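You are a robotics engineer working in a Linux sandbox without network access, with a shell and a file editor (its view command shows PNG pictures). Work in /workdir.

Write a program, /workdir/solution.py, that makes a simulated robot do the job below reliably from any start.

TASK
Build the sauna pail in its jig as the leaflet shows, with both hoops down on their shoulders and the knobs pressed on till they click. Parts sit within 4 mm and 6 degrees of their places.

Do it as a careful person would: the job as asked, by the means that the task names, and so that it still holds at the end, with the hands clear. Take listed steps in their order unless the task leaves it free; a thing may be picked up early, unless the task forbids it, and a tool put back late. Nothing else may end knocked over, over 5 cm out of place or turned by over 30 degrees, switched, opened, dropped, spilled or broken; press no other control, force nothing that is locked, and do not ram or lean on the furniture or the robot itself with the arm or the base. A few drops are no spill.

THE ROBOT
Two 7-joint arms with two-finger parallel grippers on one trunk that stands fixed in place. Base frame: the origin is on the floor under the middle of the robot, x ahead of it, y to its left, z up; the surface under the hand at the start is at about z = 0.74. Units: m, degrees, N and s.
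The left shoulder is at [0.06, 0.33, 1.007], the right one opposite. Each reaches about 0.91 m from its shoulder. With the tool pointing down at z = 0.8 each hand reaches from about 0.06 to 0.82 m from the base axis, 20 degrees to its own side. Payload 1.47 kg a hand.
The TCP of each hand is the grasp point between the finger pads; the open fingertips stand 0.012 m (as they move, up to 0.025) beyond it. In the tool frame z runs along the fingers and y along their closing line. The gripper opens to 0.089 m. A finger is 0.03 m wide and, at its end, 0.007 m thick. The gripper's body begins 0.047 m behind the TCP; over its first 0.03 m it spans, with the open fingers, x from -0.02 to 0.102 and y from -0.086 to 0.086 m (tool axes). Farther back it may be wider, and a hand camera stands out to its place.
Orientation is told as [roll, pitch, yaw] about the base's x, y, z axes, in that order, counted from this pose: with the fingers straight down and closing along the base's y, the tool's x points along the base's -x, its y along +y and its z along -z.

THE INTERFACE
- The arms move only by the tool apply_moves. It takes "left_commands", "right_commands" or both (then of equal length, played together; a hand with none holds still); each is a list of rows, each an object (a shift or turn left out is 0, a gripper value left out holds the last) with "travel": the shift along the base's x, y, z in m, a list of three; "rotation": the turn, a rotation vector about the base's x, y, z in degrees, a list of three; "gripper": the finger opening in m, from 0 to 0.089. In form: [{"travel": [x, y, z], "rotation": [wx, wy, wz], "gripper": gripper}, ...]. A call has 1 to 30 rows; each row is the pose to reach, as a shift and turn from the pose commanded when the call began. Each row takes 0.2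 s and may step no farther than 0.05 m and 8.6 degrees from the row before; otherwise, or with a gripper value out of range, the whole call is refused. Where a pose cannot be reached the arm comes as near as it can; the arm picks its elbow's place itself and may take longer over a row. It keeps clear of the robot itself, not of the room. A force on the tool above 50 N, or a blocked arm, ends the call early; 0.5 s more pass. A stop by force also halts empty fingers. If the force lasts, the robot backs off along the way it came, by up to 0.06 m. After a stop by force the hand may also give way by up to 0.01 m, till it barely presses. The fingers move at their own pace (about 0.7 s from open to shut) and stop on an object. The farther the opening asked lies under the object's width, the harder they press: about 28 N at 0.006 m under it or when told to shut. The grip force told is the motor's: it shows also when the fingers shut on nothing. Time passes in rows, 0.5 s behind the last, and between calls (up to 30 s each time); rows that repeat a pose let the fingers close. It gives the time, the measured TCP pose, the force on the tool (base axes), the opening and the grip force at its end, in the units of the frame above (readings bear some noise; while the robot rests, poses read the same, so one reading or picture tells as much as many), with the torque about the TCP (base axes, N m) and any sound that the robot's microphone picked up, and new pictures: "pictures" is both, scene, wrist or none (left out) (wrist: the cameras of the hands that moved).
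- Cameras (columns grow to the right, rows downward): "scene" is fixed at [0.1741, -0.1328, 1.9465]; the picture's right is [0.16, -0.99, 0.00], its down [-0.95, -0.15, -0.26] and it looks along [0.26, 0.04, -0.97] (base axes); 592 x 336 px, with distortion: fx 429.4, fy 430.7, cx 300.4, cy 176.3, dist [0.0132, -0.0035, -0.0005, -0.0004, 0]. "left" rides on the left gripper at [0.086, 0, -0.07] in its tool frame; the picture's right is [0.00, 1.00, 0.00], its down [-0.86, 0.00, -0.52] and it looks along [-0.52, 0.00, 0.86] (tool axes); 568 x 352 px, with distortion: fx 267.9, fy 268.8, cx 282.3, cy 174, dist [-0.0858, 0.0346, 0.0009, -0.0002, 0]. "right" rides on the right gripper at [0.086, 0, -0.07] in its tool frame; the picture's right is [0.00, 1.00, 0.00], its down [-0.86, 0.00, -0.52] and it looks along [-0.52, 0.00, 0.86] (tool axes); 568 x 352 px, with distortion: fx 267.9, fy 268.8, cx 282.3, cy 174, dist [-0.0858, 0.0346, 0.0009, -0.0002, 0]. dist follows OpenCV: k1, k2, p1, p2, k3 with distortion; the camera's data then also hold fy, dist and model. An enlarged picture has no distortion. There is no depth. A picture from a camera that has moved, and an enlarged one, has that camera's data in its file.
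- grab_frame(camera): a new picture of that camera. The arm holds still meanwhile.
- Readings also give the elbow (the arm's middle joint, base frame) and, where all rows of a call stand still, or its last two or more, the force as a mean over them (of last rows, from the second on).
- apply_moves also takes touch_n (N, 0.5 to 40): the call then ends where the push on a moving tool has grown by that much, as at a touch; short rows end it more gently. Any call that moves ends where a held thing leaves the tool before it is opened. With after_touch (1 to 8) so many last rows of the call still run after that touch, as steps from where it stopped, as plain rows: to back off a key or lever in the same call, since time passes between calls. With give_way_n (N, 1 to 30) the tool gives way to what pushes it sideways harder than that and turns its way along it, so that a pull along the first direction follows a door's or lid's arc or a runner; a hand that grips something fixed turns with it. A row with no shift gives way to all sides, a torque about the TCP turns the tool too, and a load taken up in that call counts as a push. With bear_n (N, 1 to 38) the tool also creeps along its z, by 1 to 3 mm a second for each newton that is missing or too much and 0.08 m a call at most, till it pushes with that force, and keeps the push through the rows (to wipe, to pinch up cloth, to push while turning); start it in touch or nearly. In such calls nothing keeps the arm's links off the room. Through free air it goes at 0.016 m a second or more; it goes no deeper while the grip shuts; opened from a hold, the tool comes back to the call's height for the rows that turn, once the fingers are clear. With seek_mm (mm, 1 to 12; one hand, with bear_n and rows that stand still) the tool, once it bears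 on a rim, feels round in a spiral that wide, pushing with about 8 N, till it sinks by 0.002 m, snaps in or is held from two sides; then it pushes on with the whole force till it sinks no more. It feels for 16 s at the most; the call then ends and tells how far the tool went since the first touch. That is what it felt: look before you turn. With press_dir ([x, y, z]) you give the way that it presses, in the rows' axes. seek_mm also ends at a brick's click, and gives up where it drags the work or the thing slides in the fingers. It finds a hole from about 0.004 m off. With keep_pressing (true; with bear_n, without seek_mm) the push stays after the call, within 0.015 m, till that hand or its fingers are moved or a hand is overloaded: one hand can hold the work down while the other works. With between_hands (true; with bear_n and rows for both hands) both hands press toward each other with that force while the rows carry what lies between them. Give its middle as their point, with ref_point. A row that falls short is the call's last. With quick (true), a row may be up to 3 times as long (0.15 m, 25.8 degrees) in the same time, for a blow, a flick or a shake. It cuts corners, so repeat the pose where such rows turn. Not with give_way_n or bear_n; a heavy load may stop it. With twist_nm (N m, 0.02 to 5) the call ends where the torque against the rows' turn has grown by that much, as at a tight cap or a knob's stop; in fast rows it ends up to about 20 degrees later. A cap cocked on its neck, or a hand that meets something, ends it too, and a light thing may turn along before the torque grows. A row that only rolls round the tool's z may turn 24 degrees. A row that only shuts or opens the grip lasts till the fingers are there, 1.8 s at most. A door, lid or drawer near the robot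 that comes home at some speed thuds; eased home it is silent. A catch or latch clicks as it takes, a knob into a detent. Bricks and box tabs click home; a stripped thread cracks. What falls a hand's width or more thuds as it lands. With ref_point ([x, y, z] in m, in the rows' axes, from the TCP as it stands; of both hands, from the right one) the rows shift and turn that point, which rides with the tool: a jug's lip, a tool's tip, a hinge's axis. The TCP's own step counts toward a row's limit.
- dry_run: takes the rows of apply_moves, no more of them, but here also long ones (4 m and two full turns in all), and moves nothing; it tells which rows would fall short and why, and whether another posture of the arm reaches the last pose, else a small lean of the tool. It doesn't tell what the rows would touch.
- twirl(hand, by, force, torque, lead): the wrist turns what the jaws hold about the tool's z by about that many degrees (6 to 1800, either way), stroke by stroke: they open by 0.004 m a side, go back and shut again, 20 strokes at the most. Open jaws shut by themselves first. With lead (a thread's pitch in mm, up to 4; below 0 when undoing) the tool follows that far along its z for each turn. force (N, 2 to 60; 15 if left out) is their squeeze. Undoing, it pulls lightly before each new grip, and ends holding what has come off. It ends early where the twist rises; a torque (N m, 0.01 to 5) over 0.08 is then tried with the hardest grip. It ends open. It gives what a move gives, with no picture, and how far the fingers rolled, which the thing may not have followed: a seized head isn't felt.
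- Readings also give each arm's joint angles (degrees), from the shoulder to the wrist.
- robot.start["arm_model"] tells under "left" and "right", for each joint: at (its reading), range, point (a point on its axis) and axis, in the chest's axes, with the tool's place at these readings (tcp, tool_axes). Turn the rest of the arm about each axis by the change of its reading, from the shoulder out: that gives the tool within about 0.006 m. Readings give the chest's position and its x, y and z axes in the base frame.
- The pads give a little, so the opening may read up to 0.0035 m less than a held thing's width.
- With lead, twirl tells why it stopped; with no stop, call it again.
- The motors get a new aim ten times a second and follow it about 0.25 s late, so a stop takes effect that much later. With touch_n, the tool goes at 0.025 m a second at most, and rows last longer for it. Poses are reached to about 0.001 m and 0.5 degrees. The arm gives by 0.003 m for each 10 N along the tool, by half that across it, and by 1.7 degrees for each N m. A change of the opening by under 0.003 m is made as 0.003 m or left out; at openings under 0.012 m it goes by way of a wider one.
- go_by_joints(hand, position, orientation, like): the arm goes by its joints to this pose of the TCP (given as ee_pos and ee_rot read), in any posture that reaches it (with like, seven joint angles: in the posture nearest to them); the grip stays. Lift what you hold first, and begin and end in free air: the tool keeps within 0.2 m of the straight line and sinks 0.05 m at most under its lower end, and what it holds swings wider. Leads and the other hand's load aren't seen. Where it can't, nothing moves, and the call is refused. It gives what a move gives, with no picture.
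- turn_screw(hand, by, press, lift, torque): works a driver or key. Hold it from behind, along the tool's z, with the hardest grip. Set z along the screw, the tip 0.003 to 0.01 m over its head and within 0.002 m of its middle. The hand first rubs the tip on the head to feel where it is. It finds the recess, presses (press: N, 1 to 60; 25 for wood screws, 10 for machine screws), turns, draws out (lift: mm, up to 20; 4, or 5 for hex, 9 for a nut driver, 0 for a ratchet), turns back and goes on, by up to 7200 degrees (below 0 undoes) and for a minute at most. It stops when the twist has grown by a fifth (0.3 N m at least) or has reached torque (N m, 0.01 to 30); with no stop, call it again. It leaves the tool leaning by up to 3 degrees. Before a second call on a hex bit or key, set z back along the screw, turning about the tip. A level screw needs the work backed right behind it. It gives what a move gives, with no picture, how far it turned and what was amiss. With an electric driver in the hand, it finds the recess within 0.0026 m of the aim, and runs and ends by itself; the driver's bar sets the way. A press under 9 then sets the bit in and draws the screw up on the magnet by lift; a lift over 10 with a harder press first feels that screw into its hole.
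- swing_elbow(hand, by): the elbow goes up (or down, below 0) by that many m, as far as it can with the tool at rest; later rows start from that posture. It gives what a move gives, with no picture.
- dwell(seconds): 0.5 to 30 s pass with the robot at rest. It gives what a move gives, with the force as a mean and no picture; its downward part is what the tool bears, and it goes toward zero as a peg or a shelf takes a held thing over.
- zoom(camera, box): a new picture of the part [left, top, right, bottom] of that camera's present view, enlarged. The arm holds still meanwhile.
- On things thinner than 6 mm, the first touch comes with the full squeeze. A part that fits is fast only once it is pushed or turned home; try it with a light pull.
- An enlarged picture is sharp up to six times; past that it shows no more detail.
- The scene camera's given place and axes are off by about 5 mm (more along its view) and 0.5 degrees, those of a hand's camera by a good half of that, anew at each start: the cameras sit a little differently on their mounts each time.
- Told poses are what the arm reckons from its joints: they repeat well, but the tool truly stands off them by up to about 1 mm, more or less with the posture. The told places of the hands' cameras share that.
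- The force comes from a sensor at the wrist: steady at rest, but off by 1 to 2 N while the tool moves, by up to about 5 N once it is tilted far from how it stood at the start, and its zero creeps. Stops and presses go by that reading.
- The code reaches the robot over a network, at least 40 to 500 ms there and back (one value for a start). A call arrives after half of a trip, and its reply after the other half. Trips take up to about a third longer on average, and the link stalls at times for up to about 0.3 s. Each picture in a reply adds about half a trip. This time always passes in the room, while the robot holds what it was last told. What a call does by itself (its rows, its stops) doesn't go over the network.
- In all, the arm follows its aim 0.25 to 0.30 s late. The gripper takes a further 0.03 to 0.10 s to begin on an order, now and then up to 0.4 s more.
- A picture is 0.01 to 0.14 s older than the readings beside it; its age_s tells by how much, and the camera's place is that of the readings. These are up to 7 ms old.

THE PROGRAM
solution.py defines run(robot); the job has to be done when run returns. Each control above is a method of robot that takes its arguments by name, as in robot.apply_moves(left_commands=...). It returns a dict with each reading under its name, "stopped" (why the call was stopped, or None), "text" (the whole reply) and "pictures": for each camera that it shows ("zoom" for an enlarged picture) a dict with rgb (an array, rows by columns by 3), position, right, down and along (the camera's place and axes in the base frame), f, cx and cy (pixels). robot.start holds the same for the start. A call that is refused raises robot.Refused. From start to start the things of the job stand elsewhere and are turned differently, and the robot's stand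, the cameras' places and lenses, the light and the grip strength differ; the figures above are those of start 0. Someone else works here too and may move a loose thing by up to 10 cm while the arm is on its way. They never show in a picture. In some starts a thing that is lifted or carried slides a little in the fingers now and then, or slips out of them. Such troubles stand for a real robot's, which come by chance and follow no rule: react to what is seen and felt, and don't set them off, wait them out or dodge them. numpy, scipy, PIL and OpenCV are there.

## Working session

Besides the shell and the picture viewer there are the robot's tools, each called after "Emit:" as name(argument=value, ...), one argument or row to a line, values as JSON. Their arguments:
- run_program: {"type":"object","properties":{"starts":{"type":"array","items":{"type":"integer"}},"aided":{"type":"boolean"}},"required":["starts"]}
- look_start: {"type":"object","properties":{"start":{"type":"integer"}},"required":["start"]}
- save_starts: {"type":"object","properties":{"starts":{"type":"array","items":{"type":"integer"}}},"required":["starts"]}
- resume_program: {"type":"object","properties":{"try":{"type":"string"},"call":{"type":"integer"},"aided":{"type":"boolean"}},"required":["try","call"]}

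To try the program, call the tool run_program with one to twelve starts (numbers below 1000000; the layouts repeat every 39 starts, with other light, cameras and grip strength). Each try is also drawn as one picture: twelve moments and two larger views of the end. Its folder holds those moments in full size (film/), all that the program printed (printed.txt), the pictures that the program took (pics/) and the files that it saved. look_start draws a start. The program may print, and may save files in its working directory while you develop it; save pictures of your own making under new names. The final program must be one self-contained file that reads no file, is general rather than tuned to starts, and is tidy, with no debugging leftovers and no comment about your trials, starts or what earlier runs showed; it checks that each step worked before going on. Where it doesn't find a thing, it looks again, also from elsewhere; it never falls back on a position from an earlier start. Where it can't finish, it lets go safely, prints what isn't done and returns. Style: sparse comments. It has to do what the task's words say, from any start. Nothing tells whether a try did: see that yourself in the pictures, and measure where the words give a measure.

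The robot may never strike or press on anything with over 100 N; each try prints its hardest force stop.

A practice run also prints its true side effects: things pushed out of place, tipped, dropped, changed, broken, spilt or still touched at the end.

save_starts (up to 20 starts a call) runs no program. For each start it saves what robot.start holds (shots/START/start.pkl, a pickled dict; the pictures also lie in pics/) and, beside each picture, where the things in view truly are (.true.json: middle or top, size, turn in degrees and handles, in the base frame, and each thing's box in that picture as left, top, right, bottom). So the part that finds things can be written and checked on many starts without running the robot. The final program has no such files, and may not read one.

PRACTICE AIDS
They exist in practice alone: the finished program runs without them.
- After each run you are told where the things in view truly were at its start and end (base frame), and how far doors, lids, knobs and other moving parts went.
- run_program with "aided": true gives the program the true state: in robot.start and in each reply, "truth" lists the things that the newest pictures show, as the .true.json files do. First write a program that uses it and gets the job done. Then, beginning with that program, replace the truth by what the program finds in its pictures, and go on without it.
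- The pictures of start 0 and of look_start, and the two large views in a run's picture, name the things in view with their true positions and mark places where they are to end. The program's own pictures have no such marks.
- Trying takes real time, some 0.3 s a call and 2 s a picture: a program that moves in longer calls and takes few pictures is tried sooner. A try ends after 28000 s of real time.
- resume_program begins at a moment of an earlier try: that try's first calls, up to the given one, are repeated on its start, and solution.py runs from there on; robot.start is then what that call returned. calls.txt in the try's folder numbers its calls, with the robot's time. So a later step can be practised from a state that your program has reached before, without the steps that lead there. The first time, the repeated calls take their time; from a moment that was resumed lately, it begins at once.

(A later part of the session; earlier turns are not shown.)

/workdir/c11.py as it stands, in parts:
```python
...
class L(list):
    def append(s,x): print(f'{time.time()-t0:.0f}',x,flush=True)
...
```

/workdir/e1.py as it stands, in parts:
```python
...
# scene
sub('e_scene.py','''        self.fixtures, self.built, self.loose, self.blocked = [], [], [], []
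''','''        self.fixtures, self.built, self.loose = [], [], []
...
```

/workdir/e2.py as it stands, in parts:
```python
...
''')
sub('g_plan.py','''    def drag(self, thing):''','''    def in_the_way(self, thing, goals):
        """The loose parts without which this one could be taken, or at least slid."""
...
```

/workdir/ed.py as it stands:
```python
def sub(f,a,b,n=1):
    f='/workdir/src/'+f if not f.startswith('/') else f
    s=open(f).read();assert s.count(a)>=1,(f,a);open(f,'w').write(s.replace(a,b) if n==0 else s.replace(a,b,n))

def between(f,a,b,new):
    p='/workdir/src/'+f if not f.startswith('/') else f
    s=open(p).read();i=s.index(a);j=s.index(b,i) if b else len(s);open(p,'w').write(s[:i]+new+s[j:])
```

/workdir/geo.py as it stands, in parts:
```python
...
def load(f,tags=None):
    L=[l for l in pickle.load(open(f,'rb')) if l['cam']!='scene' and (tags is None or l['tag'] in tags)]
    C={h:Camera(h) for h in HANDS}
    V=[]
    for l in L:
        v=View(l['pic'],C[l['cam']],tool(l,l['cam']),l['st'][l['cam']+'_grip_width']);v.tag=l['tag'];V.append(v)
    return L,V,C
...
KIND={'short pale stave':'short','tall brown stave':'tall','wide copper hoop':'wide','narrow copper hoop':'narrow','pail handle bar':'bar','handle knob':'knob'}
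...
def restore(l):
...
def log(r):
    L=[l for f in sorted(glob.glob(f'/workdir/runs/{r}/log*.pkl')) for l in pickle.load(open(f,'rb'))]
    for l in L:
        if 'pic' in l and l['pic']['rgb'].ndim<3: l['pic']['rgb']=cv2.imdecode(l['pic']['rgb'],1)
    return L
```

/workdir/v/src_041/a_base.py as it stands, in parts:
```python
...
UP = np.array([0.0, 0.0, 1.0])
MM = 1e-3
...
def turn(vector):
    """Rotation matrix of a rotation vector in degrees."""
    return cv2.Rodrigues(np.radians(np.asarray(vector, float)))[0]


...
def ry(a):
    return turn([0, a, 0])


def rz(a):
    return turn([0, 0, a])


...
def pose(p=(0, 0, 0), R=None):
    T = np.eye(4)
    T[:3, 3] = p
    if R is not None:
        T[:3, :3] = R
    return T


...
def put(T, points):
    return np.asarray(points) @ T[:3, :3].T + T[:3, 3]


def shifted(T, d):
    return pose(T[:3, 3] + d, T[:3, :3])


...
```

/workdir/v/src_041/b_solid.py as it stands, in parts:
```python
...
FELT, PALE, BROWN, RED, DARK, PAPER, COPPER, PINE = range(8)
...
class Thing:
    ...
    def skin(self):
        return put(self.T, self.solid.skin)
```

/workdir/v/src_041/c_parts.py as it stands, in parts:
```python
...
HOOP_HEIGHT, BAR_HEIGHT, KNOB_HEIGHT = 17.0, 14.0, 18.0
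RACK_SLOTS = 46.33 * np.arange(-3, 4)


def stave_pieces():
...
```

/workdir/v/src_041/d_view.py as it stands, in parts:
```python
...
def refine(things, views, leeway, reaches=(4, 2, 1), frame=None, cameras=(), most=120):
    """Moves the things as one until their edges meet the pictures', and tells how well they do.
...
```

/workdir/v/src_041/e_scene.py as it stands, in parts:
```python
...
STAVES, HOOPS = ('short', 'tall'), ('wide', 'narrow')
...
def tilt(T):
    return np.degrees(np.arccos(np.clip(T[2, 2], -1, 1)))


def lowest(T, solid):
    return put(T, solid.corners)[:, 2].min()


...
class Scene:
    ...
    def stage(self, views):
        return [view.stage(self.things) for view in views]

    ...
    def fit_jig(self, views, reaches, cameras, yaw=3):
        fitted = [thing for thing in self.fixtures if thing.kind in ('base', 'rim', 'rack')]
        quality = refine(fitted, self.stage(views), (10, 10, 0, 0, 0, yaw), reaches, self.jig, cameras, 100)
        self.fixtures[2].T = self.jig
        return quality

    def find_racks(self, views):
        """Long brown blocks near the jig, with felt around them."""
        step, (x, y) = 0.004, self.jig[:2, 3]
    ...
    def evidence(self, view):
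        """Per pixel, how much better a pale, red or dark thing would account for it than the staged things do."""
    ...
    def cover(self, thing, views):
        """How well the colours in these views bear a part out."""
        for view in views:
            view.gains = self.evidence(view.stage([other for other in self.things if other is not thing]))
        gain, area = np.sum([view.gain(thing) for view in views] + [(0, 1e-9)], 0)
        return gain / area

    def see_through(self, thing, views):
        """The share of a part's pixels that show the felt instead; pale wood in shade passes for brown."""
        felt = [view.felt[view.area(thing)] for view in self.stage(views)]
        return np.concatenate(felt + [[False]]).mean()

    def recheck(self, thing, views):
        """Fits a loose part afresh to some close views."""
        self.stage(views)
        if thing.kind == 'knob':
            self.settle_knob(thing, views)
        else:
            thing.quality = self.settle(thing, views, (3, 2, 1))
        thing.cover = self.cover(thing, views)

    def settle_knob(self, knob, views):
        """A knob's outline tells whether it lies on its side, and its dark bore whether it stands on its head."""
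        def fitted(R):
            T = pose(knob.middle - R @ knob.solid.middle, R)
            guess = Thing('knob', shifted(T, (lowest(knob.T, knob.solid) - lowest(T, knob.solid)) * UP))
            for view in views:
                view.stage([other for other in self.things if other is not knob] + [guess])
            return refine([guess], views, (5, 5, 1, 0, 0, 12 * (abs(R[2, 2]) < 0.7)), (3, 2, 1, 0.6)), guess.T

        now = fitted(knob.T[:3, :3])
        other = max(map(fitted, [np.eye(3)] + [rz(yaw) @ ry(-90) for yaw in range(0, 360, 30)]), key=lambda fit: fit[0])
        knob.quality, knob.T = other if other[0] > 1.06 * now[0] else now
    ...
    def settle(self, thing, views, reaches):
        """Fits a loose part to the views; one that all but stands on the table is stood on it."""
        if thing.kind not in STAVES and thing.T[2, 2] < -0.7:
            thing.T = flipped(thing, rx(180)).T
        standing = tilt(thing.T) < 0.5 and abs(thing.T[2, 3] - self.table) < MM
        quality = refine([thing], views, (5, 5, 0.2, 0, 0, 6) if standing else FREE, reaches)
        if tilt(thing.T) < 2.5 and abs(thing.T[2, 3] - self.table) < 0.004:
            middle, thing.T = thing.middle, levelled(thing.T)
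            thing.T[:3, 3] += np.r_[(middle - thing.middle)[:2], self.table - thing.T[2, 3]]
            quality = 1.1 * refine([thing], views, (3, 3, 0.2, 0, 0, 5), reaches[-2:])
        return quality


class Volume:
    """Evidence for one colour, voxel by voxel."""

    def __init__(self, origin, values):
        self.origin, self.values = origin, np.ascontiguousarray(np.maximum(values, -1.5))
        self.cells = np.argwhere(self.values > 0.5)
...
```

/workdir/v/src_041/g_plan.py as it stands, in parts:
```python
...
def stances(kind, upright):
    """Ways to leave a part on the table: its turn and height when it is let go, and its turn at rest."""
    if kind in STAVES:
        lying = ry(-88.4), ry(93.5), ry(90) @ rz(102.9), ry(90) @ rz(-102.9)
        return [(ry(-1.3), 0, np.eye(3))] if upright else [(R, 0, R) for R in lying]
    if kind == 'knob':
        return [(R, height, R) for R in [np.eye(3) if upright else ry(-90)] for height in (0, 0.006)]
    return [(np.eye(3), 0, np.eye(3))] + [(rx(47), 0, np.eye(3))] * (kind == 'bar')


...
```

```bash
cd /workdir && cat c6.py c4.py | head -60; cat ed.py; sed -n 1,14p src/c_tints.py | cut -c1-160; tail -22 src/c_tints.py | cut -c1-180; cat > t19.py <<'E'
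from geo import *
out=[]
for r in sorted(os.listdir('runs')):
    if r[:3] in ('037','038','041','030') and os.path.exists(f'runs/{r}/log0.pkl'):
        L=[l for l in log(r) if 'pic' in l]
        tr=None
        for i,(a,l) in enumerate(zip(L,L[1:])):
            if l['state'] and not l['state']['held'] and l['n']-a['n']==3 and a['cam']==l['cam'] and 'dist' in l['pic'] and l['st'][l['cam']+'_ee_pos'][2]<0.88:
                S,v,_=restore(l)
                if not S.loose: continue
                p=put(v.tool,[0,0,0.06]);t=min(S.loose,key=lambda t:np.linalg.norm(t.skin()-p,axis=1).min())
                if t.kind in STAVES and tilt(t.T)>45:
                    tt=[x for m in L[i:i+3] for x in m['truth'] or [] if KIND.get(x['name'])==t.kind and np.linalg.norm(np.array(x['centre'])-t.middle)<0.02]
                    for m in (a,l): m['truth']=None
                    out.append((r,a,l,tt[0] if tt else None))
pickle.dump(out,open('v/lying.pkl','wb'));print(len(out))
E
OMP_NUM_THREADS=1 python t19.py
```

```text
from c4 import *
def top(S,extra=(),half=0.33,k=900):
    c=S.jig[:3,3];im=np.full((int(2*half*k*0.85),int(2*half*k),3),200,np.uint8)
    P=lambda p:np.int32(np.c_[(c[1]+half-p[:,1])*k,(c[0]+half-p[:,0])*k])
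    col={PALE:(235,215,150),RED:(170,70,30),BROWN:(140,100,60),DARK:(60,30,20),PAPER:(250,250,250)}
    for t in sorted(S.things,key=lambda t:put(t.T,t.solid.corners)[:,2].max()):
        for p in t.solid.pieces:
            h=cv2.convexHull(P(put(t.T,p.reshape(-1,3))));cv2.fillConvexPoly(im,h,col[t.solid.colour]);cv2.polylines(im,[h],True,(0,0,0))
    for sol,T in extra:
        for p in sol.pieces: cv2.polylines(im,[cv2.convexHull(P(put(T,p.reshape(-1,3))))],True,(0,0,255))
    return Image.fromarray(im)
def last(r): return max(pickle.load(open(f'runs/{r}/marks.pkl','rb'))['marks'])
if __name__=='__main__':
    ims=[]
    for s in (179,180,182,186):
        r=f'024_start{s}';S,A,b=state(r,last(r));ims.append(top(S))
        for t in S.loose:
            if t.kind=='short': print(s,S.jig[:3,3],t.middle,t.T[:3,:3].T.round(2).tolist())
    mont(ims,2,'v/a.png')
from geo import *
np.set_printoptions(suppress=True,precision=2,linewidth=150)
def state(r,n):
    D=pickle.load(open(f'runs/{r}/marks.pkl','rb'));st=D['marks'][n];S=Scene()
    def f(ts):
        out=[]
        for k,T,q,c in ts: t=Thing(k,T);t.quality,t.cover=q,c;out.append(t)
        return out
    S.fixtures,S.built,S.loose,S.outline=f(st['fixtures']),f(st['built']),f(st['loose']),st['outline']
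    b=Builder.__new__(Builder);b.scene=S
    return S,{h:Arm(D['start'],h) for h in HANDS},b
if __name__=='__main__':
    S,A,b=state('023_start122',475)
    k,T=b.places()[len(S.built)]
    st,th,pk,pl=Planner(A,S).choose([t for t in S.loose if t.kind==k],[T])
    print(pk.q,pk.loaded[1],pk.loaded[0][-1][:3,3]);print(pl.q,pl.loaded[1]);print([c[:3,3] for c in pl.loaded[0]],pl.tool[:3,2])
    print(A['right'].forward(np.linspace(pk.loaded[1],pl.loaded[1],11))[0][:,:3,3])
def sub(f,a,b,n=1):
    f='/workdir/src/'+f if not f.startswith('/') else f
    s=open(f).read();assert s.count(a)>=1,(f,a);open(f,'w').write(s.replace(a,b) if n==0 else s.replace(a,b,n))

def between(f,a,b,new):
    p='/workdir/src/'+f if not f.startswith('/') else f
    s=open(p).read();i=s.index(a);j=s.index(b,i) if b else len(s);open(p,'w').write(s[:i]+new+s[j:])


# ---------------------------------------------------------------- colours

# Log red/green, blue/green and green, less the felt's: class, share, mean, spread, correlations.
TINTS = (
    (FELT, 0.04, (0.020, -0.009, -0.37), (0.022, 0.017, 0.23), (-0.18, -0.55, 0.25)),
    (FELT, 1.46, (0.000, -0.002, 0.03), (0.017, 0.015, 0.27), (-0.08, -0.46, 0.04)),
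    (PALE, 0.02, (0.153, -0.227, -0.65), (0.035, 0.066, 0.41), (-0.48, -0.15, -0.55)),
    (PALE, 0.52, (0.185, -0.335, -0.04), (0.033, 0.039, 0.23), (-0.66, -0.42, 0.13)),
    (PALE, 0.46, (0.123, -0.272, 0.44), (0.034, 0.035, 0.16), (-0.67, -0.46, 0.35)),
    (BROWN, 0.39, (0.326, -0.465, -0.75), (0.044, 0.092, 0.26), (-0.84, -0.48, 0.43)),
    (BROWN, 0.13, (0.224, -0.256, -0.54), (0.059, 0.086, 0.35), (-0.92, -0.49, 0.40)),
    (BROWN, 0.48, (0.281, -0.387, -0.09), (0.037, 0.068, 0.21), (-0.83, -0.51, 0.35)),
    odds = np.zeros((6, len(cells)))
    for colour, share, mean, spread_, (a, b, c) in TINTS:
        C = np.array([[1, a, b], [a, 1, c], [b, c, 1]])
        z = (cells - mean) / spread_
        far = (z @ np.linalg.inv(C) * z).sum(1)
        odds[colour] += share / np.prod(spread_) / np.sqrt(np.linalg.det(C)) * (1 + far / 6) ** -4.5
    return (255 * odds / odds.sum(0)).astype(np.uint8)


def tints(rgb):
    logs = np.log(np.asarray(rgb, np.float32) + 8)
    return np.stack([logs[..., 0] - logs[..., 1], logs[..., 2] - logs[..., 1], logs[..., 1]], -1)


def colour_odds(rgb, felt):
    """For each class of colour, how likely (0 to 255) each pixel belongs to it; copper glints, and pine in shade looks brown."""
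    cell = np.rint((tints(rgb) - felt - TINT_LOW) / TINT_STEP).astype(np.int32)
    odds = tint_table().take(np.ravel_multi_index(np.moveaxis(cell, -1, 0), TINT_BINS, mode='clip'), 1)
    glare = (rgb[..., 0] > 248) & (rgb[..., 1] > 235)
    odds[PALE, glare], odds[PAPER, glare] = 220, np.minimum(odds[PAPER, glare], 150)
    glint = np.uint8(np.clip((rgb[..., 0] - 190) * 8, 0, 255))
    return np.r_[odds, [np.maximum(odds[RED], glint), cv2.add(odds[PALE], odds[BROWN] // 3)]]
61
```

```bash
cd /workdir && cat > t20.py <<'E'
from geo import *
np.set_printoptions(suppress=True,precision=1,linewidth=150)
R=[]
for r,a,l,tt in pickle.load(open('v/lying.pkl','rb')):
    S,v,_=restore(l);_,v0,_=restore(a);V=[v0,v]
    p=put(v.tool,[0,0,0.06]);t=min(S.loose,key=lambda t:np.linalg.norm(t.skin()-p,axis=1).min());T0=t.T;m0=t.middle
    S.recheck(t,V)
    R.append((r[:3]+r[9:],l['n'],t.kind,round(tilt(T0)),round(tilt(t.T)),tt and tt['tilt'],round(t.quality,2),round(t.cover,1),round(S.see_through(t,V),2),round((lowest(t.T,t.solid)-S.table)/MM,1),(t.middle-m0)/MM,(t.middle-tt['centre'])/MM if tt else None))
pickle.dump(R,open(sys.argv[1],'wb'))
if len(sys.argv)>2:
    for a,b in zip(pickle.load(open(sys.argv[2],'rb')),R):
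        if np.abs(a[10]-b[10]).max()>0.7 or b[7]<0.5: print(*a[:4],'true',a[5],'|',a[4],*a[6:10],a[11],'->',b[4],*b[6:10],b[11])
print(np.sqrt(np.mean([x[11]**2 for x in R if x[11] is not None],0)))
E
export OMP_NUM_THREADS=1; python t20.py v/l0.pkl
python - <<'E'
from ed import *
sub('c_parts.py',"RACK_SLOTS = 46.33 * np.arange(-3, 4)\n","RACK_SLOTS = 46.33 * np.arange(-3, 4)\nLYING = ry(-88.4), ry(93.5), ry(90) @ rz(102.9), ry(90) @ rz(-102.9)       # a stave on its face, back or edges\n")
sub('g_plan.py',"""        lying = ry(-88.4), ry(93.5), ry(90) @ rz(102.9), ry(90) @ rz(-102.9)
        return [(ry(-1.3), 0, np.eye(3))] if upright else [(R, 0, R) for R in lying]
""","""        return [(ry(-1.3), 0, np.eye(3))] if upright else [(R, 0, R) for R in LYING]
""")
sub('e_scene.py','''one that all but stands on the table is stood on it."""''','''one that all but stands or lies on the table is put on it."""''')
sub('e_scene.py',"""            quality = 1.1 * refine([thing], views, (3, 3, 0.2, 0, 0, 5), reaches[-2:])
""","""            quality = 1.1 * refine([thing], views, (3, 3, 0.2, 0, 0, 5), reaches[-2:])
        elif thing.kind in STAVES and lowest(thing.T, thing.solid) < self.table - MM:
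            up = max((thing.T[:3, :3] @ R[2] for R in LYING), key=lambda up: up[2])
            T = pose(thing.middle, turn(np.degrees(np.cross(up, UP)))) @ shifted(thing.T, -thing.middle)
            rise = self.table - lowest(T, thing.solid)
            if up[2] > 0.985 and -0.001 < rise < 0.01:
                thing.T = shifted(T, rise * UP)
                quality = refine([thing], views, (4, 4, 0.2, 0.2, 0.2, 5), reaches[-3:])
""")
E
python t20.py v/l1.pkl v/l0.pkl
```

```text
[0.7 0.9 1.8]
030250 93 tall 94 true 94 | 90 0.5 3.0 0.0 -5.1 [0.1 1.5 0.6] -> 93 0.47 3.0 0.0 -0.0 [ 0.5 -0.1  0.5]
030250 154 tall 93 true 94 | 93 0.47 3.0 0.0 -3.5 [ 0.9  1.1 -2.8] -> 93 0.42 3.0 0.0 -0.2 [ 1.1 -0.   0.4]
030250 206 tall 94 true 94 | 93 0.58 3.0 0.0 -1.7 [ 0.1 -0.3 -0.5] -> 93 0.5 3.0 0.0 -0.3 [ 0.4 -0.5  0.3]
030250 706 short 95 true None | 95 0.28 -0.3 0.26 7.0 None -> 95 0.28 -0.3 0.26 7.0 None
041324 465 short 88 true 88 | 89 0.75 2.9 0.0 -2.2 [ 0.6  1.2 -2.4] -> 88 0.63 2.8 0.0 -0.5 [ 0.6  2.3 -0.7]
041329 505 short 94 true 94 | 97 0.45 2.6 0.0 -3.8 [ 0.9 -0.  -1.7] -> 93 0.44 2.5 0.0 -0.0 [ 0.6 -0.1  1.2]
041329 525 short 94 true 94 | 98 0.48 2.3 0.0 -7.3 [-0.1  0.5 -4.3] -> 93 0.42 2.3 0.0 -0.1 [ 0.5 -0.7  1.2]
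041329 533 short 99 true 94 | 94 0.49 0.2 0.0 -1.7 [ 0.9  0.2 -0.7] -> 94 0.39 0.1 0.01 -0.1 [1.  0.8 1.1]
041329 554 short 94 true 94 | 97 0.46 1.5 0.0 -3.8 [ 0.2 -0.1 -2. ] -> 94 0.4 1.4 0.0 -0.0 [ 0.5 -0.7  1.3]
041329 562 short 97 true 94 | 94 0.53 0.7 0.0 -2.9 [ 0.7 -0.7 -1.6] -> 94 0.39 0.6 0.0 -0.1 [1.  0.4 1.1]
041329 583 short 94 true 94 | 98 0.48 2.1 0.0 -6.3 [ 0.1  0.6 -3.8] -> 93 0.37 2.0 0.0 -0.1 [ 0.1 -0.3  1.2]
041329 591 short 98 true 94 | 92 0.36 -0.3 0.0 -9.4 [-0.3  3.9 -6.9] -> 94 0.37 -0.2 0.0 -0.1 [0.5 0.5 1.2]
041329 650 short 94 true 94 | 98 0.43 2.6 0.0 -7.0 [-0.1  2.3 -4.8] -> 93 0.33 2.5 0.0 -0.2 [0.5 0.3 1.2]
041329 658 short 98 true 94 | 94 0.46 0.2 0.0 -2.3 [ 0.8  0.1 -1.4] -> 94 0.33 0.1 0.01 -0.1 [0.9 1.  1.1]
041329 716 short 94 true 94 | 98 0.45 2.6 0.0 -5.8 [ 0.4 -0.1 -3. ] -> 93 0.37 2.6 0.0 -0.1 [ 0.6 -0.3  1.2]
[0.7 0.7 1. ]
```

```bash
cd /workdir && export OMP_NUM_THREADS=1; python - <<'E'
from ed import *
sub('e_scene.py','''one that all but stands or lies on the table is put on it."""''','''one that all but stands on the table is stood on it."""''')
between('e_scene.py',"        elif thing.kind in STAVES and lowest(thing.T, thing.solid) < self.table - MM:","        return quality\n\n\nclass Volume","")
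sub('e_scene.py',"""            thing.quality = self.settle(thing, views, (3, 2, 1))
        thing.cover = self.cover(thing, views)
""","""            thing.quality = self.settle(thing, views, (3, 2, 1))
        if thing.kind in STAVES and lowest(thing.T, thing.solid) < self.table - MM:
            self.unsink(thing, views)
        thing.cover = self.cover(thing, views)

    def unsink(self, stave, views):
        \"\"\"Views from one side tell little of depth, so a stave that seems sunk into the table is laid on it.\"\"\"
        up = max((stave.T[:3, :3] @ R[2] for R in LYING), key=lambda up: up[2])
        T = pose(stave.middle, turn(np.degrees(np.cross(up, UP)))) @ shifted(stave.T, -stave.middle)
        rise = self.table - lowest(T, stave.solid)
        if up[2] > 0.985 and -0.001 < rise < 0.01:
            stave.T = shifted(T, rise * UP)
            stave.quality = refine([stave], views, (4, 4, 0.2, 0.2, 0.2, 5), (3, 2, 1))
""")
sub('e_scene.py',"""        \"\"\"How well the colours in these views bear a part out.\"\"\"
        for view in views:
            view.gains = self.evidence(view.stage([other for other in self.things if other is not thing]))
""","""        \"\"\"How well the colours in these views bear a part out; pine in the sun comes out white.\"\"\"
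        for view in views:
            view.gains = self.evidence(view.stage([other for other in self.things if other is not thing]))
            view.gains[PALE][view.rgb.min(-1) > 225] = 0.6
""")
E
python t20.py v/l1.pkl v/l0.pkl | tail -11; sh mk.sh
```

```text
041329 505 short 94 true 94 | 97 0.45 2.6 0.0 -3.8 [ 0.9 -0.  -1.7] -> 93 0.44 2.4 0.0 -0.0 [ 0.6 -0.1  1.2]
041329 525 short 94 true 94 | 98 0.48 2.3 0.0 -7.3 [-0.1  0.5 -4.3] -> 93 0.42 2.2 0.0 -0.1 [ 0.5 -0.7  1.2]
041329 533 short 99 true 94 | 94 0.49 0.2 0.0 -1.7 [ 0.9  0.2 -0.7] -> 94 0.39 0.8 0.01 -0.1 [1.  0.8 1.1]
041329 554 short 94 true 94 | 97 0.46 1.5 0.0 -3.8 [ 0.2 -0.1 -2. ] -> 94 0.4 1.4 0.0 -0.0 [ 0.5 -0.7  1.3]
041329 562 short 97 true 94 | 94 0.53 0.7 0.0 -2.9 [ 0.7 -0.7 -1.6] -> 94 0.39 1.0 0.0 -0.1 [1.  0.4 1.1]
041329 583 short 94 true 94 | 98 0.48 2.1 0.0 -6.3 [ 0.1  0.6 -3.8] -> 93 0.37 1.9 0.0 -0.1 [ 0.1 -0.3  1.2]
041329 591 short 98 true 94 | 92 0.36 -0.3 0.0 -9.4 [-0.3  3.9 -6.9] -> 94 0.37 0.6 0.0 -0.1 [0.5 0.5 1.2]
041329 650 short 94 true 94 | 98 0.43 2.6 0.0 -7.0 [-0.1  2.3 -4.8] -> 93 0.33 2.5 0.0 -0.2 [0.5 0.3 1.2]
041329 658 short 98 true 94 | 94 0.46 0.2 0.0 -2.3 [ 0.8  0.1 -1.4] -> 94 0.33 0.8 0.01 -0.1 [0.9 1.  1.1]
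041329 716 short 94 true 94 | 98 0.45 2.6 0.0 -5.8 [ 0.4 -0.1 -3. ] -> 93 0.37 2.5 0.0 -0.1 [ 0.6 -0.3  1.2]
[0.7 0.7 1. ]
```

Emit:
run_program(
  starts=[330,331,332,333,334,335,336],
  aided=true,
)

```text
start 330: the program ran to its end; ended at 1509 s after 830 calls; force stops 0; side effects: none; picture: runs/042_start330/film.png
truly, at the start (base frame, m): tall brown stave middle [0.627, -0.046, 0.756], turned 177.0 degrees; short pale stave middle [0.618, -0.238, 0.802], turned 57.0 degrees; short pale stave middle [0.545, 0.075, 0.802], turned 107.0 degrees; short pale stave middle [0.672, -0.009, 0.802], turned -4.0 degrees; short pale stave middle [0.347, -0.403, 0.802], turned 46.0 degrees; short pale stave middle [0.44, -0.476, 0.802], turned 109.0 degrees; short pale stave middle [0.33, -0.052, 0.802], turned -142.0 degrees; tall brown stave middle [0.602, -0.103, 0.839], turned 161.0 degrees; short pale stave middle [0.62, 0.119, 0.749], turned 95.0 degrees; short pale stave middle [0.294, 0.082, 0.802], turned -158.0 degrees; short pale stave middle [0.681, -0.123, 0.749], turned 105.0 degrees; short pale stave middle [0.44, 0.257, 0.802], turned -165.0 degrees; short pale stave middle [0.306, 0.309, 0.802], turned 70.0 degrees; short pale stave middle [0.365, 0.067, 0.802], turned 18.0 degrees; wide copper hoop middle [0.664, 0.357, 0.748], turned 69.0 degrees; narrow copper hoop middle [0.604, -0.393, 0.748], turned -85.0 degrees
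truly, at the end (base frame, m): tall brown stave middle [0.481, -0.105, 0.849], turned -89.0 degrees; short pale stave middle [0.422, -0.078, 0.812], turned -141.0 degrees; short pale stave middle [0.513, 0.039, 0.812], turned 64.0 degrees; short pale stave middle [0.448, 0.039, 0.812], turned 115.0 degrees; short pale stave middle [0.422, 0.018, 0.812], turned 141.0 degrees; short pale stave middle [0.449, -0.099, 0.813], turned -115.0 degrees; short pale stave middle [0.54, -0.077, 0.812], turned -38.0 degrees; tall brown stave middle [0.481, 0.045, 0.849], turned 89.0 degrees; short pale stave middle [0.407, -0.046, 0.812], turned -167.0 degrees; short pale stave middle [0.554, -0.012, 0.812], turned 13.0 degrees; short pale stave middle [0.539, 0.018, 0.812], turned 38.0 degrees; short pale stave middle [0.554, -0.047, 0.812], turned -12.0 degrees; short pale stave middle [0.407, -0.012, 0.812], turned 166.0 degrees; short pale stave middle [0.514, -0.098, 0.812], turned -64.0 degrees; wide copper hoop middle [0.48, -0.03, 0.789], turned -121.0 degrees; narrow copper hoop middle [0.48, -0.03, 0.854], turned -103.0 degrees
[]
The pail is built.
clock 1508.8 cpu 73 MB 514

start 331: the program ran to its end; ended at 1509 s after 934 calls; force stops 0; side effects: none; picture: runs/042_start331/film.png
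truly, at the start (base frame, m): tall brown stave middle [0.323, -0.322, 0.839], turned 151.0 degrees; short pale stave middle [0.622, -0.295, 0.802], turned -163.0 degrees; short pale stave middle [0.354, -0.436, 0.802], turned -165.0 degrees; short pale stave middle [0.226, -0.126, 0.802], turned 169.0 degrees; short pale stave middle [0.547, -0.122, 0.802], turned 27.0 degrees; short pale stave middle [0.276, -0.176, 0.802], turned -14.0 degrees; short pale stave middle [0.372, -0.196, 0.802], turned 159.0 degrees; tall brown stave middle [0.257, 0.02, 0.839], turned 109.0 degrees; short pale stave middle [0.448, 0.048, 0.802], turned 84.0 degrees; short pale stave middle [0.399, 0.151, 0.802], turned -23.0 degrees; short pale stave middle [0.232, 0.261, 0.802], turned 44.0 degrees; short pale stave middle [0.55, 0.139, 0.802], turned -74.0 degrees; short pale stave middle [0.275, -0.057, 0.802], turned -36.0 degrees; short pale stave middle [0.292, 0.16, 0.802], turned 175.0 degrees; wide copper hoop middle [0.592, 0.304, 0.748], turned -101.0 degrees; narrow copper hoop middle [0.613, -0.462, 0.748], turned 107.0 degrees
truly, at the end (base frame, m): tall brown stave middle [0.43, -0.005, 0.849], turned 90.0 degrees; short pale stave middle [0.464, -0.148, 0.812], turned -63.0 degrees; short pale stave middle [0.488, -0.033, 0.812], turned 39.0 degrees; short pale stave middle [0.398, -0.149, 0.812], turned -116.0 degrees; short pale stave middle [0.504, -0.097, 0.812], turned -13.0 degrees; short pale stave middle [0.371, -0.127, 0.812], turned -140.0 degrees; short pale stave middle [0.503, -0.064, 0.812], turned 13.0 degrees; tall brown stave middle [0.431, -0.155, 0.849], turned -91.0 degrees; short pale stave middle [0.356, -0.097, 0.812], turned -168.0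 degrees; short pale stave middle [0.462, -0.012, 0.813], turned 64.0 degrees; short pale stave middle [0.357, -0.063, 0.812], turned 167.0 degrees; short pale stave middle [0.397, -0.013, 0.812], turned 116.0 degrees; short pale stave middle [0.371, -0.033, 0.812], turned 141.0 degrees; short pale stave middle [0.49, -0.127, 0.812], turned -38.0 degrees; wide copper hoop middle [0.43, -0.081, 0.789], turned -56.0 degrees; narrow copper hoop middle [0.43, -0.081, 0.854], turned -60.0 degrees
[('stopped (left hand): the held thing left the ', 1), ('a knob is gone.', 1)]
The pail is built.
clock 1508.8 cpu 79 MB 519

start 332: the program ran to its end; ended at 1356 s after 798 calls; force stops 0; side effects: none; picture: runs/042_start332/film.png
truly, at the start (base frame, m): tall brown stave middle [0.459, -0.196, 0.839], turned -11.0 degrees; short pale stave middle [0.521, -0.25, 0.802], turned 81.0 degrees; short pale stave middle [0.556, -0.166, 0.802], turned -139.0 degrees; short pale stave middle [0.621, -0.204, 0.802], turned -151.0 degrees; short pale stave middle [0.608, -0.278, 0.802], turned -164.0 degrees; short pale stave middle [0.359, -0.374, 0.802], turned 150.0 degrees; short pale stave middle [0.264, -0.16, 0.802], turned -166.0 degrees; tall brown stave middle [0.359, 0.023, 0.839], turned -155.0 degrees; short pale stave middle [0.228, 0.029, 0.802], turned -65.0 degrees; short pale stave middle [0.235, 0.295, 0.802], turned 87.0 degrees; short pale stave middle [0.358, -0.188, 0.802], turned 157.0 degrees; short pale stave middle [0.602, 0.154, 0.802], turned -32.0 degrees; short pale stave middle [0.542, 0.159, 0.802], turned -156.0 degrees; short pale stave middle [0.307, 0.0, 0.802], turned -114.0 degrees; wide copper hoop middle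 [0.56, 0.316, 0.748], turned -174.0 degrees; narrow copper hoop middle [0.505, -0.448, 0.748], turned -173.0 degrees
truly, at the end (base frame, m): tall brown stave middle [0.431, -0.155, 0.849], turned -89.0 degrees; short pale stave middle [0.504, -0.096, 0.812], turned -13.0 degrees; short pale stave middle [0.49, -0.127, 0.812], turned -38.0 degrees; short pale stave middle [0.463, -0.012, 0.812], turned 64.0 degrees; short pale stave middle [0.464, -0.148, 0.812], turned -64.0 degrees; short pale stave middle [0.372, -0.129, 0.812], turned -140.0 degrees; short pale stave middle [0.399, -0.149, 0.812], turned -115.0 degrees; tall brown stave middle [0.43, -0.004, 0.849], turned 89.0 degrees; short pale stave middle [0.356, -0.063, 0.812], turned 167.0 degrees; short pale stave middle [0.356, -0.097, 0.812], turned -167.0 degrees; short pale stave middle [0.372, -0.031, 0.812], turned 141.0 degrees; short pale stave middle [0.398, -0.011, 0.812], turned 115.0 degrees; short pale stave middle [0.489, -0.032, 0.812], turned 39.0 degrees; short pale stave middle [0.504, -0.062, 0.812], turned 13.0 degrees; wide copper hoop middle [0.43, -0.079, 0.789], turned 48.0 degrees; narrow copper hoop middle [0.43, -0.08, 0.854], turned -172.0 degrees
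[]
The pail is built.
clock 1355.3 cpu 55 MB 517

start 333: the program ran to its end; ended at 1525 s after 810 calls; force stops 0; side effects: none; picture: runs/042_start333/film.png
truly, at the start (base frame, m): tall brown stave middle [0.31, -0.157, 0.839], turned 103.0 degrees; short pale stave middle [0.284, -0.201, 0.802], turned -84.0 degrees; short pale stave middle [0.66, 0.018, 0.802], turned -12.0 degrees; short pale stave middle [0.607, -0.165, 0.802], turned 27.0 degrees; short pale stave middle [0.308, -0.419, 0.802], turned -178.0 degrees; short pale stave middle [0.676, -0.33, 0.802], turned 43.0 degrees; short pale stave middle [0.32, -0.315, 0.802], turned -110.0 degrees; tall brown stave middle [0.286, -0.007, 0.839], turned 39.0 degrees; short pale stave middle [0.666, 0.125, 0.802], turned -149.0 degrees; short pale stave middle [0.285, 0.26, 0.802], turned 141.0 degrees; short pale stave middle [0.391, -0.187, 0.802], turned 96.0 degrees; short pale stave middle [0.296, 0.187, 0.802], turned 83.0 degrees; short pale stave middle [0.262, 0.085, 0.802], turned -36.0 degrees; short pale stave middle [0.349, -0.035, 0.802], turned 164.0 degrees; wide copper hoop middle [0.608, 0.332, 0.748], turned -46.0 degrees; narrow copper hoop middle [0.439, -0.455, 0.748], turned -107.0 degrees
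truly, at the end (base frame, m): tall brown stave middle [0.48, -0.004, 0.849], turned 90.0 degrees; short pale stave middle [0.406, -0.064, 0.812], turned 167.0 degrees; short pale stave middle [0.421, -0.033, 0.812], turned 141.0 degrees; short pale stave middle [0.513, -0.012, 0.813], turned 64.0 degrees; short pale stave middle [0.514, -0.148, 0.812], turned -64.0 degrees; short pale stave middle [0.448, -0.012, 0.812], turned 115.0 degrees; short pale stave middle [0.421, -0.128, 0.812], turned -141.0 degrees; tall brown stave middle [0.481, -0.156, 0.849], turned -90.0 degrees; short pale stave middle [0.553, -0.064, 0.812], turned 13.0 degrees; short pale stave middle [0.407, -0.098, 0.812], turned -167.0 degrees; short pale stave middle [0.554, -0.097, 0.812], turned -13.0 degrees; short pale stave middle [0.448, -0.149, 0.812], turned -114.0 degrees; short pale stave middle [0.539, -0.127, 0.812], turned -39.0 degrees; short pale stave middle [0.538, -0.033, 0.812], turned 39.0 degrees; wide copper hoop middle [0.48, -0.08, 0.788], turned 54.0 degrees; narrow copper hoop middle [0.48, -0.08, 0.854], turned 0.0 degrees
[]
The pail is built.
clock 1524.3 cpu 57 MB 521

start 334: the program ran to its end; ended at 1462 s after 820 calls; force stops 0; side effects: none; picture: runs/042_start334/film.png
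truly, at the start (base frame, m): tall brown stave middle [0.612, -0.035, 0.839], turned -158.0 degrees; short pale stave middle [0.282, -0.363, 0.802], turned -132.0 degrees; short pale stave middle [0.496, -0.195, 0.802], turned 109.0 degrees; short pale stave middle [0.404, -0.503, 0.802], turned -13.0 degrees; short pale stave middle [0.295, -0.018, 0.802], turned -132.0 degrees; short pale stave middle [0.293, 0.04, 0.802], turned -91.0 degrees; short pale stave middle [0.563, -0.196, 0.802], turned -120.0 degrees; tall brown stave middle [0.668, -0.149, 0.839], turned 164.0 degrees; short pale stave middle [0.304, -0.078, 0.802], turned 4.0 degrees; short pale stave middle [0.415, 0.137, 0.802], turned 89.0 degrees; short pale stave middle [0.278, -0.148, 0.802], turned -153.0 degrees; short pale stave middle [0.294, 0.274, 0.802], turned -93.0 degrees; short pale stave middle [0.375, 0.018, 0.802], turned -146.0 degrees; short pale stave middle [0.326, 0.095, 0.814], turned 0.0 degrees; wide copper hoop middle [0.544, 0.274, 0.748], turned 95.0 degrees; narrow copper hoop middle [0.584, -0.393, 0.748], turned 92.0 degrees
truly, at the end (base frame, m): tall brown stave middle [0.481, -0.156, 0.849], turned -89.0 degrees; short pale stave middle [0.406, -0.064, 0.812], turned 167.0 degrees; short pale stave middle [0.407, -0.099, 0.812], turned -167.0 degrees; short pale stave middle [0.422, -0.032, 0.812], turned 141.0 degrees; short pale stave middle [0.448, -0.149, 0.812], turned -115.0 degrees; short pale stave middle [0.513, -0.148, 0.812], turned -64.0 degrees; short pale stave middle [0.553, -0.096, 0.812], turned -13.0 degrees; tall brown stave middle [0.48, -0.005, 0.849], turned 90.0 degrees; short pale stave middle [0.553, -0.063, 0.812], turned 13.0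 degrees; short pale stave middle [0.539, -0.127, 0.812], turned -38.0 degrees; short pale stave middle [0.448, -0.012, 0.812], turned 115.0 degrees; short pale stave middle [0.422, -0.129, 0.812], turned -141.0 degrees; short pale stave middle [0.539, -0.032, 0.812], turned 38.0 degrees; short pale stave middle [0.513, -0.012, 0.812], turned 64.0 degrees; wide copper hoop middle [0.48, -0.08, 0.788], turned -115.0 degrees; narrow copper hoop middle [0.48, -0.08, 0.854], turned -173.0 degrees
[]
The pail is built.
clock 1461.2 cpu 56 MB 519

start 335: the program ran to its end; ended at 3334 s after 1805 calls; force stops 0; side effects: none; picture: runs/042_start335/film.png
truly, at the start (base frame, m): tall brown stave middle [0.533, -0.441, 0.839], turned 119.0 degrees; short pale stave middle [0.647, -0.449, 0.802], turned 164.0 degrees; short pale stave middle [0.433, -0.431, 0.802], turned 106.0 degrees; short pale stave middle [0.293, -0.384, 0.802], turned -14.0 degrees; short pale stave middle [0.453, -0.304, 0.749], turned 178.0 degrees; short pale stave middle [0.663, -0.237, 0.802], turned 131.0 degrees; short pale stave middle [0.318, -0.456, 0.802], turned 15.0 degrees; tall brown stave middle [0.628, -0.152, 0.839], turned -6.0 degrees; short pale stave middle [0.302, -0.151, 0.802], turned 148.0 degrees; short pale stave middle [0.639, 0.109, 0.802], turned -163.0 degrees; short pale stave middle [0.286, 0.154, 0.802], turned 176.0 degrees; short pale stave middle [0.359, -0.293, 0.802], turned -158.0 degrees; short pale stave middle [0.487, -0.067, 0.802], turned -114.0 degrees; short pale stave middle [0.281, -0.227, 0.802], turned 36.0 degrees; wide copper hoop middle [0.517, 0.142, 0.748], turned -90.0 degrees; narrow copper hoop middle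 [0.563, -0.632, 0.748], turned 53.0 degrees
truly, at the end (base frame, m): tall brown stave middle [0.481, -0.104, 0.85], turned 90.0 degrees; short pale stave middle [0.422, -0.131, 0.812], turned 142.0 degrees; short pale stave middle [0.54, -0.226, 0.813], turned -38.0 degrees; short pale stave middle [0.448, -0.248, 0.812], turned -116.0 degrees; short pale stave middle [0.513, -0.248, 0.812], turned -64.0 degrees; short pale stave middle [0.554, -0.163, 0.813], turned 13.0 degrees; short pale stave middle [0.554, -0.196, 0.813], turned -12.0 degrees; tall brown stave middle [0.481, -0.255, 0.85], turned -90.0 degrees; short pale stave middle [0.514, -0.112, 0.812], turned 64.0 degrees; short pale stave middle [0.539, -0.132, 0.813], turned 38.0 degrees; short pale stave middle [0.449, -0.111, 0.813], turned 116.0 degrees; short pale stave middle [0.406, -0.161, 0.813], turned 168.0 degrees; short pale stave middle [0.422, -0.227, 0.813], turned -141.0 degrees; wide copper hoop middle [0.517, 0.142, 0.748], turned -90.0 degrees; narrow copper hoop middle [0.563, -0.632, 0.748], turned 53.0 degrees; pail handle bar middle [0.383, 0.185, 0.747], turned -98.0 degrees
[('stopped in row 4 (left hand): the held thing ', 1), ('stopped (right hand): the held thing left the', 1), ('something has turned up.', 1), ('stopped in row 10 (left hand): the held thing', 1), ('stopped in row 5 (right hand): the held thing', 1), ('no short stave is in sight.', 6)]
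Not in place: short stave, wide hoop, narrow hoop, handle bar, knob, knob.
clock 3333.7 cpu 715 MB 594

start 336: the program ran to its end; ended at 1300 s after 772 calls; force stops 0; side effects: none; picture: runs/042_start336/film.png
truly, at the start (base frame, m): tall brown stave middle [0.575, -0.378, 0.839], turned 11.0 degrees; short pale stave middle [0.635, -0.389, 0.802], turned 26.0 degrees; short pale stave middle [0.62, 0.038, 0.802], turned -111.0 degrees; short pale stave middle [0.293, -0.096, 0.802], turned 85.0 degrees; short pale stave middle [0.654, -0.24, 0.802], turned 122.0 degrees; short pale stave middle [0.309, -0.03, 0.802], turned -167.0 degrees; short pale stave middle [0.487, -0.394, 0.802], turned -83.0 degrees; tall brown stave middle [0.375, 0.044, 0.839], turned 97.0 degrees; short pale stave middle [0.544, 0.204, 0.757], turned 14.0 degrees; short pale stave middle [0.361, -0.141, 0.802], turned 39.0 degrees; short pale stave middle [0.625, -0.079, 0.802], turned 115.0 degrees; short pale stave middle [0.611, -0.152, 0.802], turned 78.0 degrees; short pale stave middle [0.373, -0.202, 0.802], turned -88.0 degrees; short pale stave middle [0.497, 0.148, 0.802], turned -119.0 degrees; wide copper hoop middle [0.643, 0.321, 0.748], turned 19.0 degrees; narrow copper hoop middle [0.39, -0.558, 0.748], turned -19.0 degrees
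truly, at the end (base frame, m): tall brown stave middle [0.482, -0.005, 0.849], turned 88.0 degrees; short pale stave middle [0.421, -0.127, 0.812], turned -142.0 degrees; short pale stave middle [0.514, -0.012, 0.812], turned 63.0 degrees; short pale stave middle [0.539, -0.034, 0.812], turned 38.0 degrees; short pale stave middle [0.538, -0.128, 0.812], turned -39.0 degrees; short pale stave middle [0.422, -0.031, 0.812], turned 141.0 degrees; short pale stave middle [0.554, -0.064, 0.812], turned 13.0 degrees; tall brown stave middle [0.48, -0.155, 0.849], turned -90.0 degrees; short pale stave middle [0.406, -0.095, 0.812], turned -167.0 degrees; short pale stave middle [0.512, -0.148, 0.812], turned -65.0 degrees; short pale stave middle [0.554, -0.097, 0.812], turned -13.0 degrees; short pale stave middle [0.449, -0.011, 0.812], turned 115.0 degrees; short pale stave middle [0.407, -0.061, 0.812], turned 167.0 degrees; short pale stave middle [0.447, -0.149, 0.812], turned -116.0 degrees; wide copper hoop middle [0.48, -0.08, 0.788], turned 34.0 degrees; narrow copper hoop middle [0.48, -0.08, 0.854], turned 135.0 degrees
[]
The pail is built.
clock 1299.7 cpu 58 MB 520
```

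```bash
cd /workdir; grep -n "^@\|Looking\|surplus\|dropping" runs/042_start335/dev.txt | cut -c1-250
```

```text
1:@0 stock stock 0 built; missing [] [('short', [0.452, -0.303, 0.749], 88, 0.55, 3.0)]
2:@85  @85  in the way of short [('short', [0.36, -0.29, 0.8])]
3:@85  short stops 1 left [ 0.358 -0.292  0.802] tilt 0 tool 2 3 w 12 0.3 0.0 5.3 to [0.474 0.34  0.74 ]
8:@109  @109  drag short right [-0.069  0.018]
10:@122  short stops 2 left [ 0.383 -0.287  0.749] tilt 88 tool 2 2 w 36 0.7 0.0 17.1 to [0.564 0.184 0.74 ]
13:Looking again: stopped in row 4 (left hand): the held thing left the tool; the commanded pose is now the measured one.
14:@139 stock stock 0 built; missing [] [('short', [0.375, -0.282, 0.749], 88, 0.57, 2.98)]
15:@190  tall stops 0 right [ 0.533 -0.44   0.839] tilt 0 tool 0 0 w 9 0.0 0.0 0.0 to [ 0.48  -0.111  0.75 ]
23:@220  tall stops 0 right [ 0.629 -0.152  0.839] tilt 0 tool 0 0 w 9 0.0 0.0 0.0 to [ 0.48  -0.248  0.75 ]
31:@251  short stops 0 right [ 0.647 -0.449  0.802] tilt 0 tool 20 20 w 12 0.1 1.0 1.9 to [ 0.51  -0.118  0.75 ]
34:Looking again: stopped (right hand): the held thing left the tool; the commanded pose is now the measured one.
35:@265 stock dropping tall 0.02467276676800908 -4.6336065364881565
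38:@364  @364  drag short right [-0.069  0.012]
40:@376  short stops 2 right [ 0.307 -0.271  0.749] tilt 89 tool 19 18 w 36 2.5 0.1 19.1 to [0.582 0.14  0.74 ]
41:Looking again: something has turned up.
42:@380 stock missing ['short']
44:@479  @479  in the way of short [('short', [0.66, -0.24, 0.8])]
45:@479  short stops 1 right [ 0.663 -0.237  0.802] tilt 0 tool 2 2 w 12 0.0 0.0 5.5 to [0.581 0.026 0.74 ]
50:@504  @504  drag short right [0.101 0.03 ]
52:@516  short stops 2 right [ 0.621 -0.263  0.747] tilt 95 tool 5 3 w 36 0.0 0.0 15.8 to [0.564 0.184 0.758]
56:@536  @536  in the way of short [('tall', [0.3, -0.22, 0.75])]
57:@536  tall stops 2 left [ 0.304 -0.223  0.751] tilt 98 tool 13 16 w 36 3.0 0.1 19.6 to [0.68  0.201 0.758]
61:@559  short stops 1 right [ 0.307 -0.271  0.749] tilt 88 tool 34 54 w 36 0.3 0.8 8.7 to [ 0.581 -0.034  0.74 ]
66:@584  tall stops 1 left [0.68  0.3   0.745] tilt 94 tool 51 42 w 36 0.8 0.5 8.8 to [0.349 0.026 0.74 ]
69:Looking again: stopped in row 10 (left hand): the held thing left the tool; the commanded pose is now the measured one.
70:@599 stock missing ['short']
72:@699  tall stops 1 left [0.517 0.344 0.744] tilt 94 tool 52 42 w 36 0.8 0.5 8.8 to [0.349 0.026 0.74 ]
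77:@724  tall stops 0 right [0.349 0.032 0.84 ] tilt 0 tool 0 0 w 9 0.0 0.0 0.0 to [ 0.48  -0.248  0.75 ]
85:@756  short stops 0 right [ 0.301 -0.151  0.802] tilt 0 tool 20 20 w 12 0.1 0.4 1.3 to [ 0.51  -0.118  0.75 ]
93:@787  short stops 0 right [ 0.58  -0.04   0.802] tilt 0 tool 20 20 w 12 0.1 1.0 1.9 to [ 0.51  -0.242  0.75 ]
101:@818  short stops 0 left [0.639 0.11  0.802] tilt 0 tool 2 2 w 12 0.0 0.0 0.0 to [ 0.534 -0.137  0.75 ]
109:@853  short stops 0 right [ 0.433 -0.431  0.802] tilt 0 tool 2 2 w 12 0.0 0.0 0.0 to [ 0.534 -0.223  0.75 ]
117:@884  short stops 0 right [0.581 0.033 0.802] tilt 0 tool 2 2 w 12 0.0 0.0 0.0 to [ 0.547 -0.164  0.75 ]
125:@915  short stops 0 right [ 0.317 -0.456  0.802] tilt 0 tool 2 2 w 12 0.2 0.0 0.2 to [ 0.547 -0.195  0.75 ]
133:@944  short stops 0 left [0.285 0.154 0.802] tilt 0 tool 20 20 w 12 0.1 1.3 2.2 to [ 0.45  -0.118  0.75 ]
142:@977  short stops 0 right [ 0.487 -0.067  0.802] tilt 0 tool 32 32 w 12 0.3 1.1 2.6 to [ 0.45  -0.242  0.75 ]
145:Looking again: stopped in row 5 (right hand): the held thing left the tool; the commanded pose is now the measured one.
146:@992 stock missing ['short']
148:@1092  short stops 0 right [ 0.292 -0.384  0.802] tilt 0 tool 20 20 w 12 1.4 1.1 3.3 to [ 0.45  -0.242  0.75 ]
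156:@1123  short stops 1 left [0.519 0.139 0.746] tilt 95 tool 41 54 w 36 0.5 0.8 8.8 to [0.349 0.025 0.74 ]
161:@1148  short stops 0 left [0.349 0.032 0.803] tilt 0 tool 2 2 w 12 0.0 0.0 0.0 to [ 0.426 -0.137  0.75 ]
170:@1180  short stops 1 left [ 0.498 -0.012  0.776] tilt 88 tool 46 42 w 36 1.4 0.5 9.5 to [ 0.349 -0.036  0.74 ]
175:@1205  short stops 0 left [ 0.349 -0.043  0.803] tilt 0 tool 2 2 w 12 0.0 0.0 0.0 to [ 0.426 -0.223  0.75 ]
183:@1235  short stops 2 left [0.413 0.37  0.749] tilt 88 tool 3 2 w 36 0.0 0.0 15.7 to [0.582 0.14  0.74 ]
187:@1255  short stops 1 right [0.52  0.14  0.749] tilt 88 tool 46 42 w 36 0.6 0.5 8.7 to [ 0.349 -0.325  0.74 ]
192:@1280  short stops 0 right [ 0.349 -0.318  0.803] tilt 0 tool 2 2 w 12 0.0 0.0 0.0 to [ 0.413 -0.165  0.75 ]
200:Looking again: no short stave is in sight.
201:@1310 stock missing ['short']
203:Looking again: no short stave is in sight.
204:@1410 stock missing ['short']
206:Looking again: no short stave is in sight.
207:@1508 stock missing ['short']
209:Looking again: no short stave is in sight.
210:@1606 stock missing ['short']
212:Looking again: no short stave is in sight.
213:@1704 stock missing ['short']
215:Looking again: no short stave is in sight.
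```

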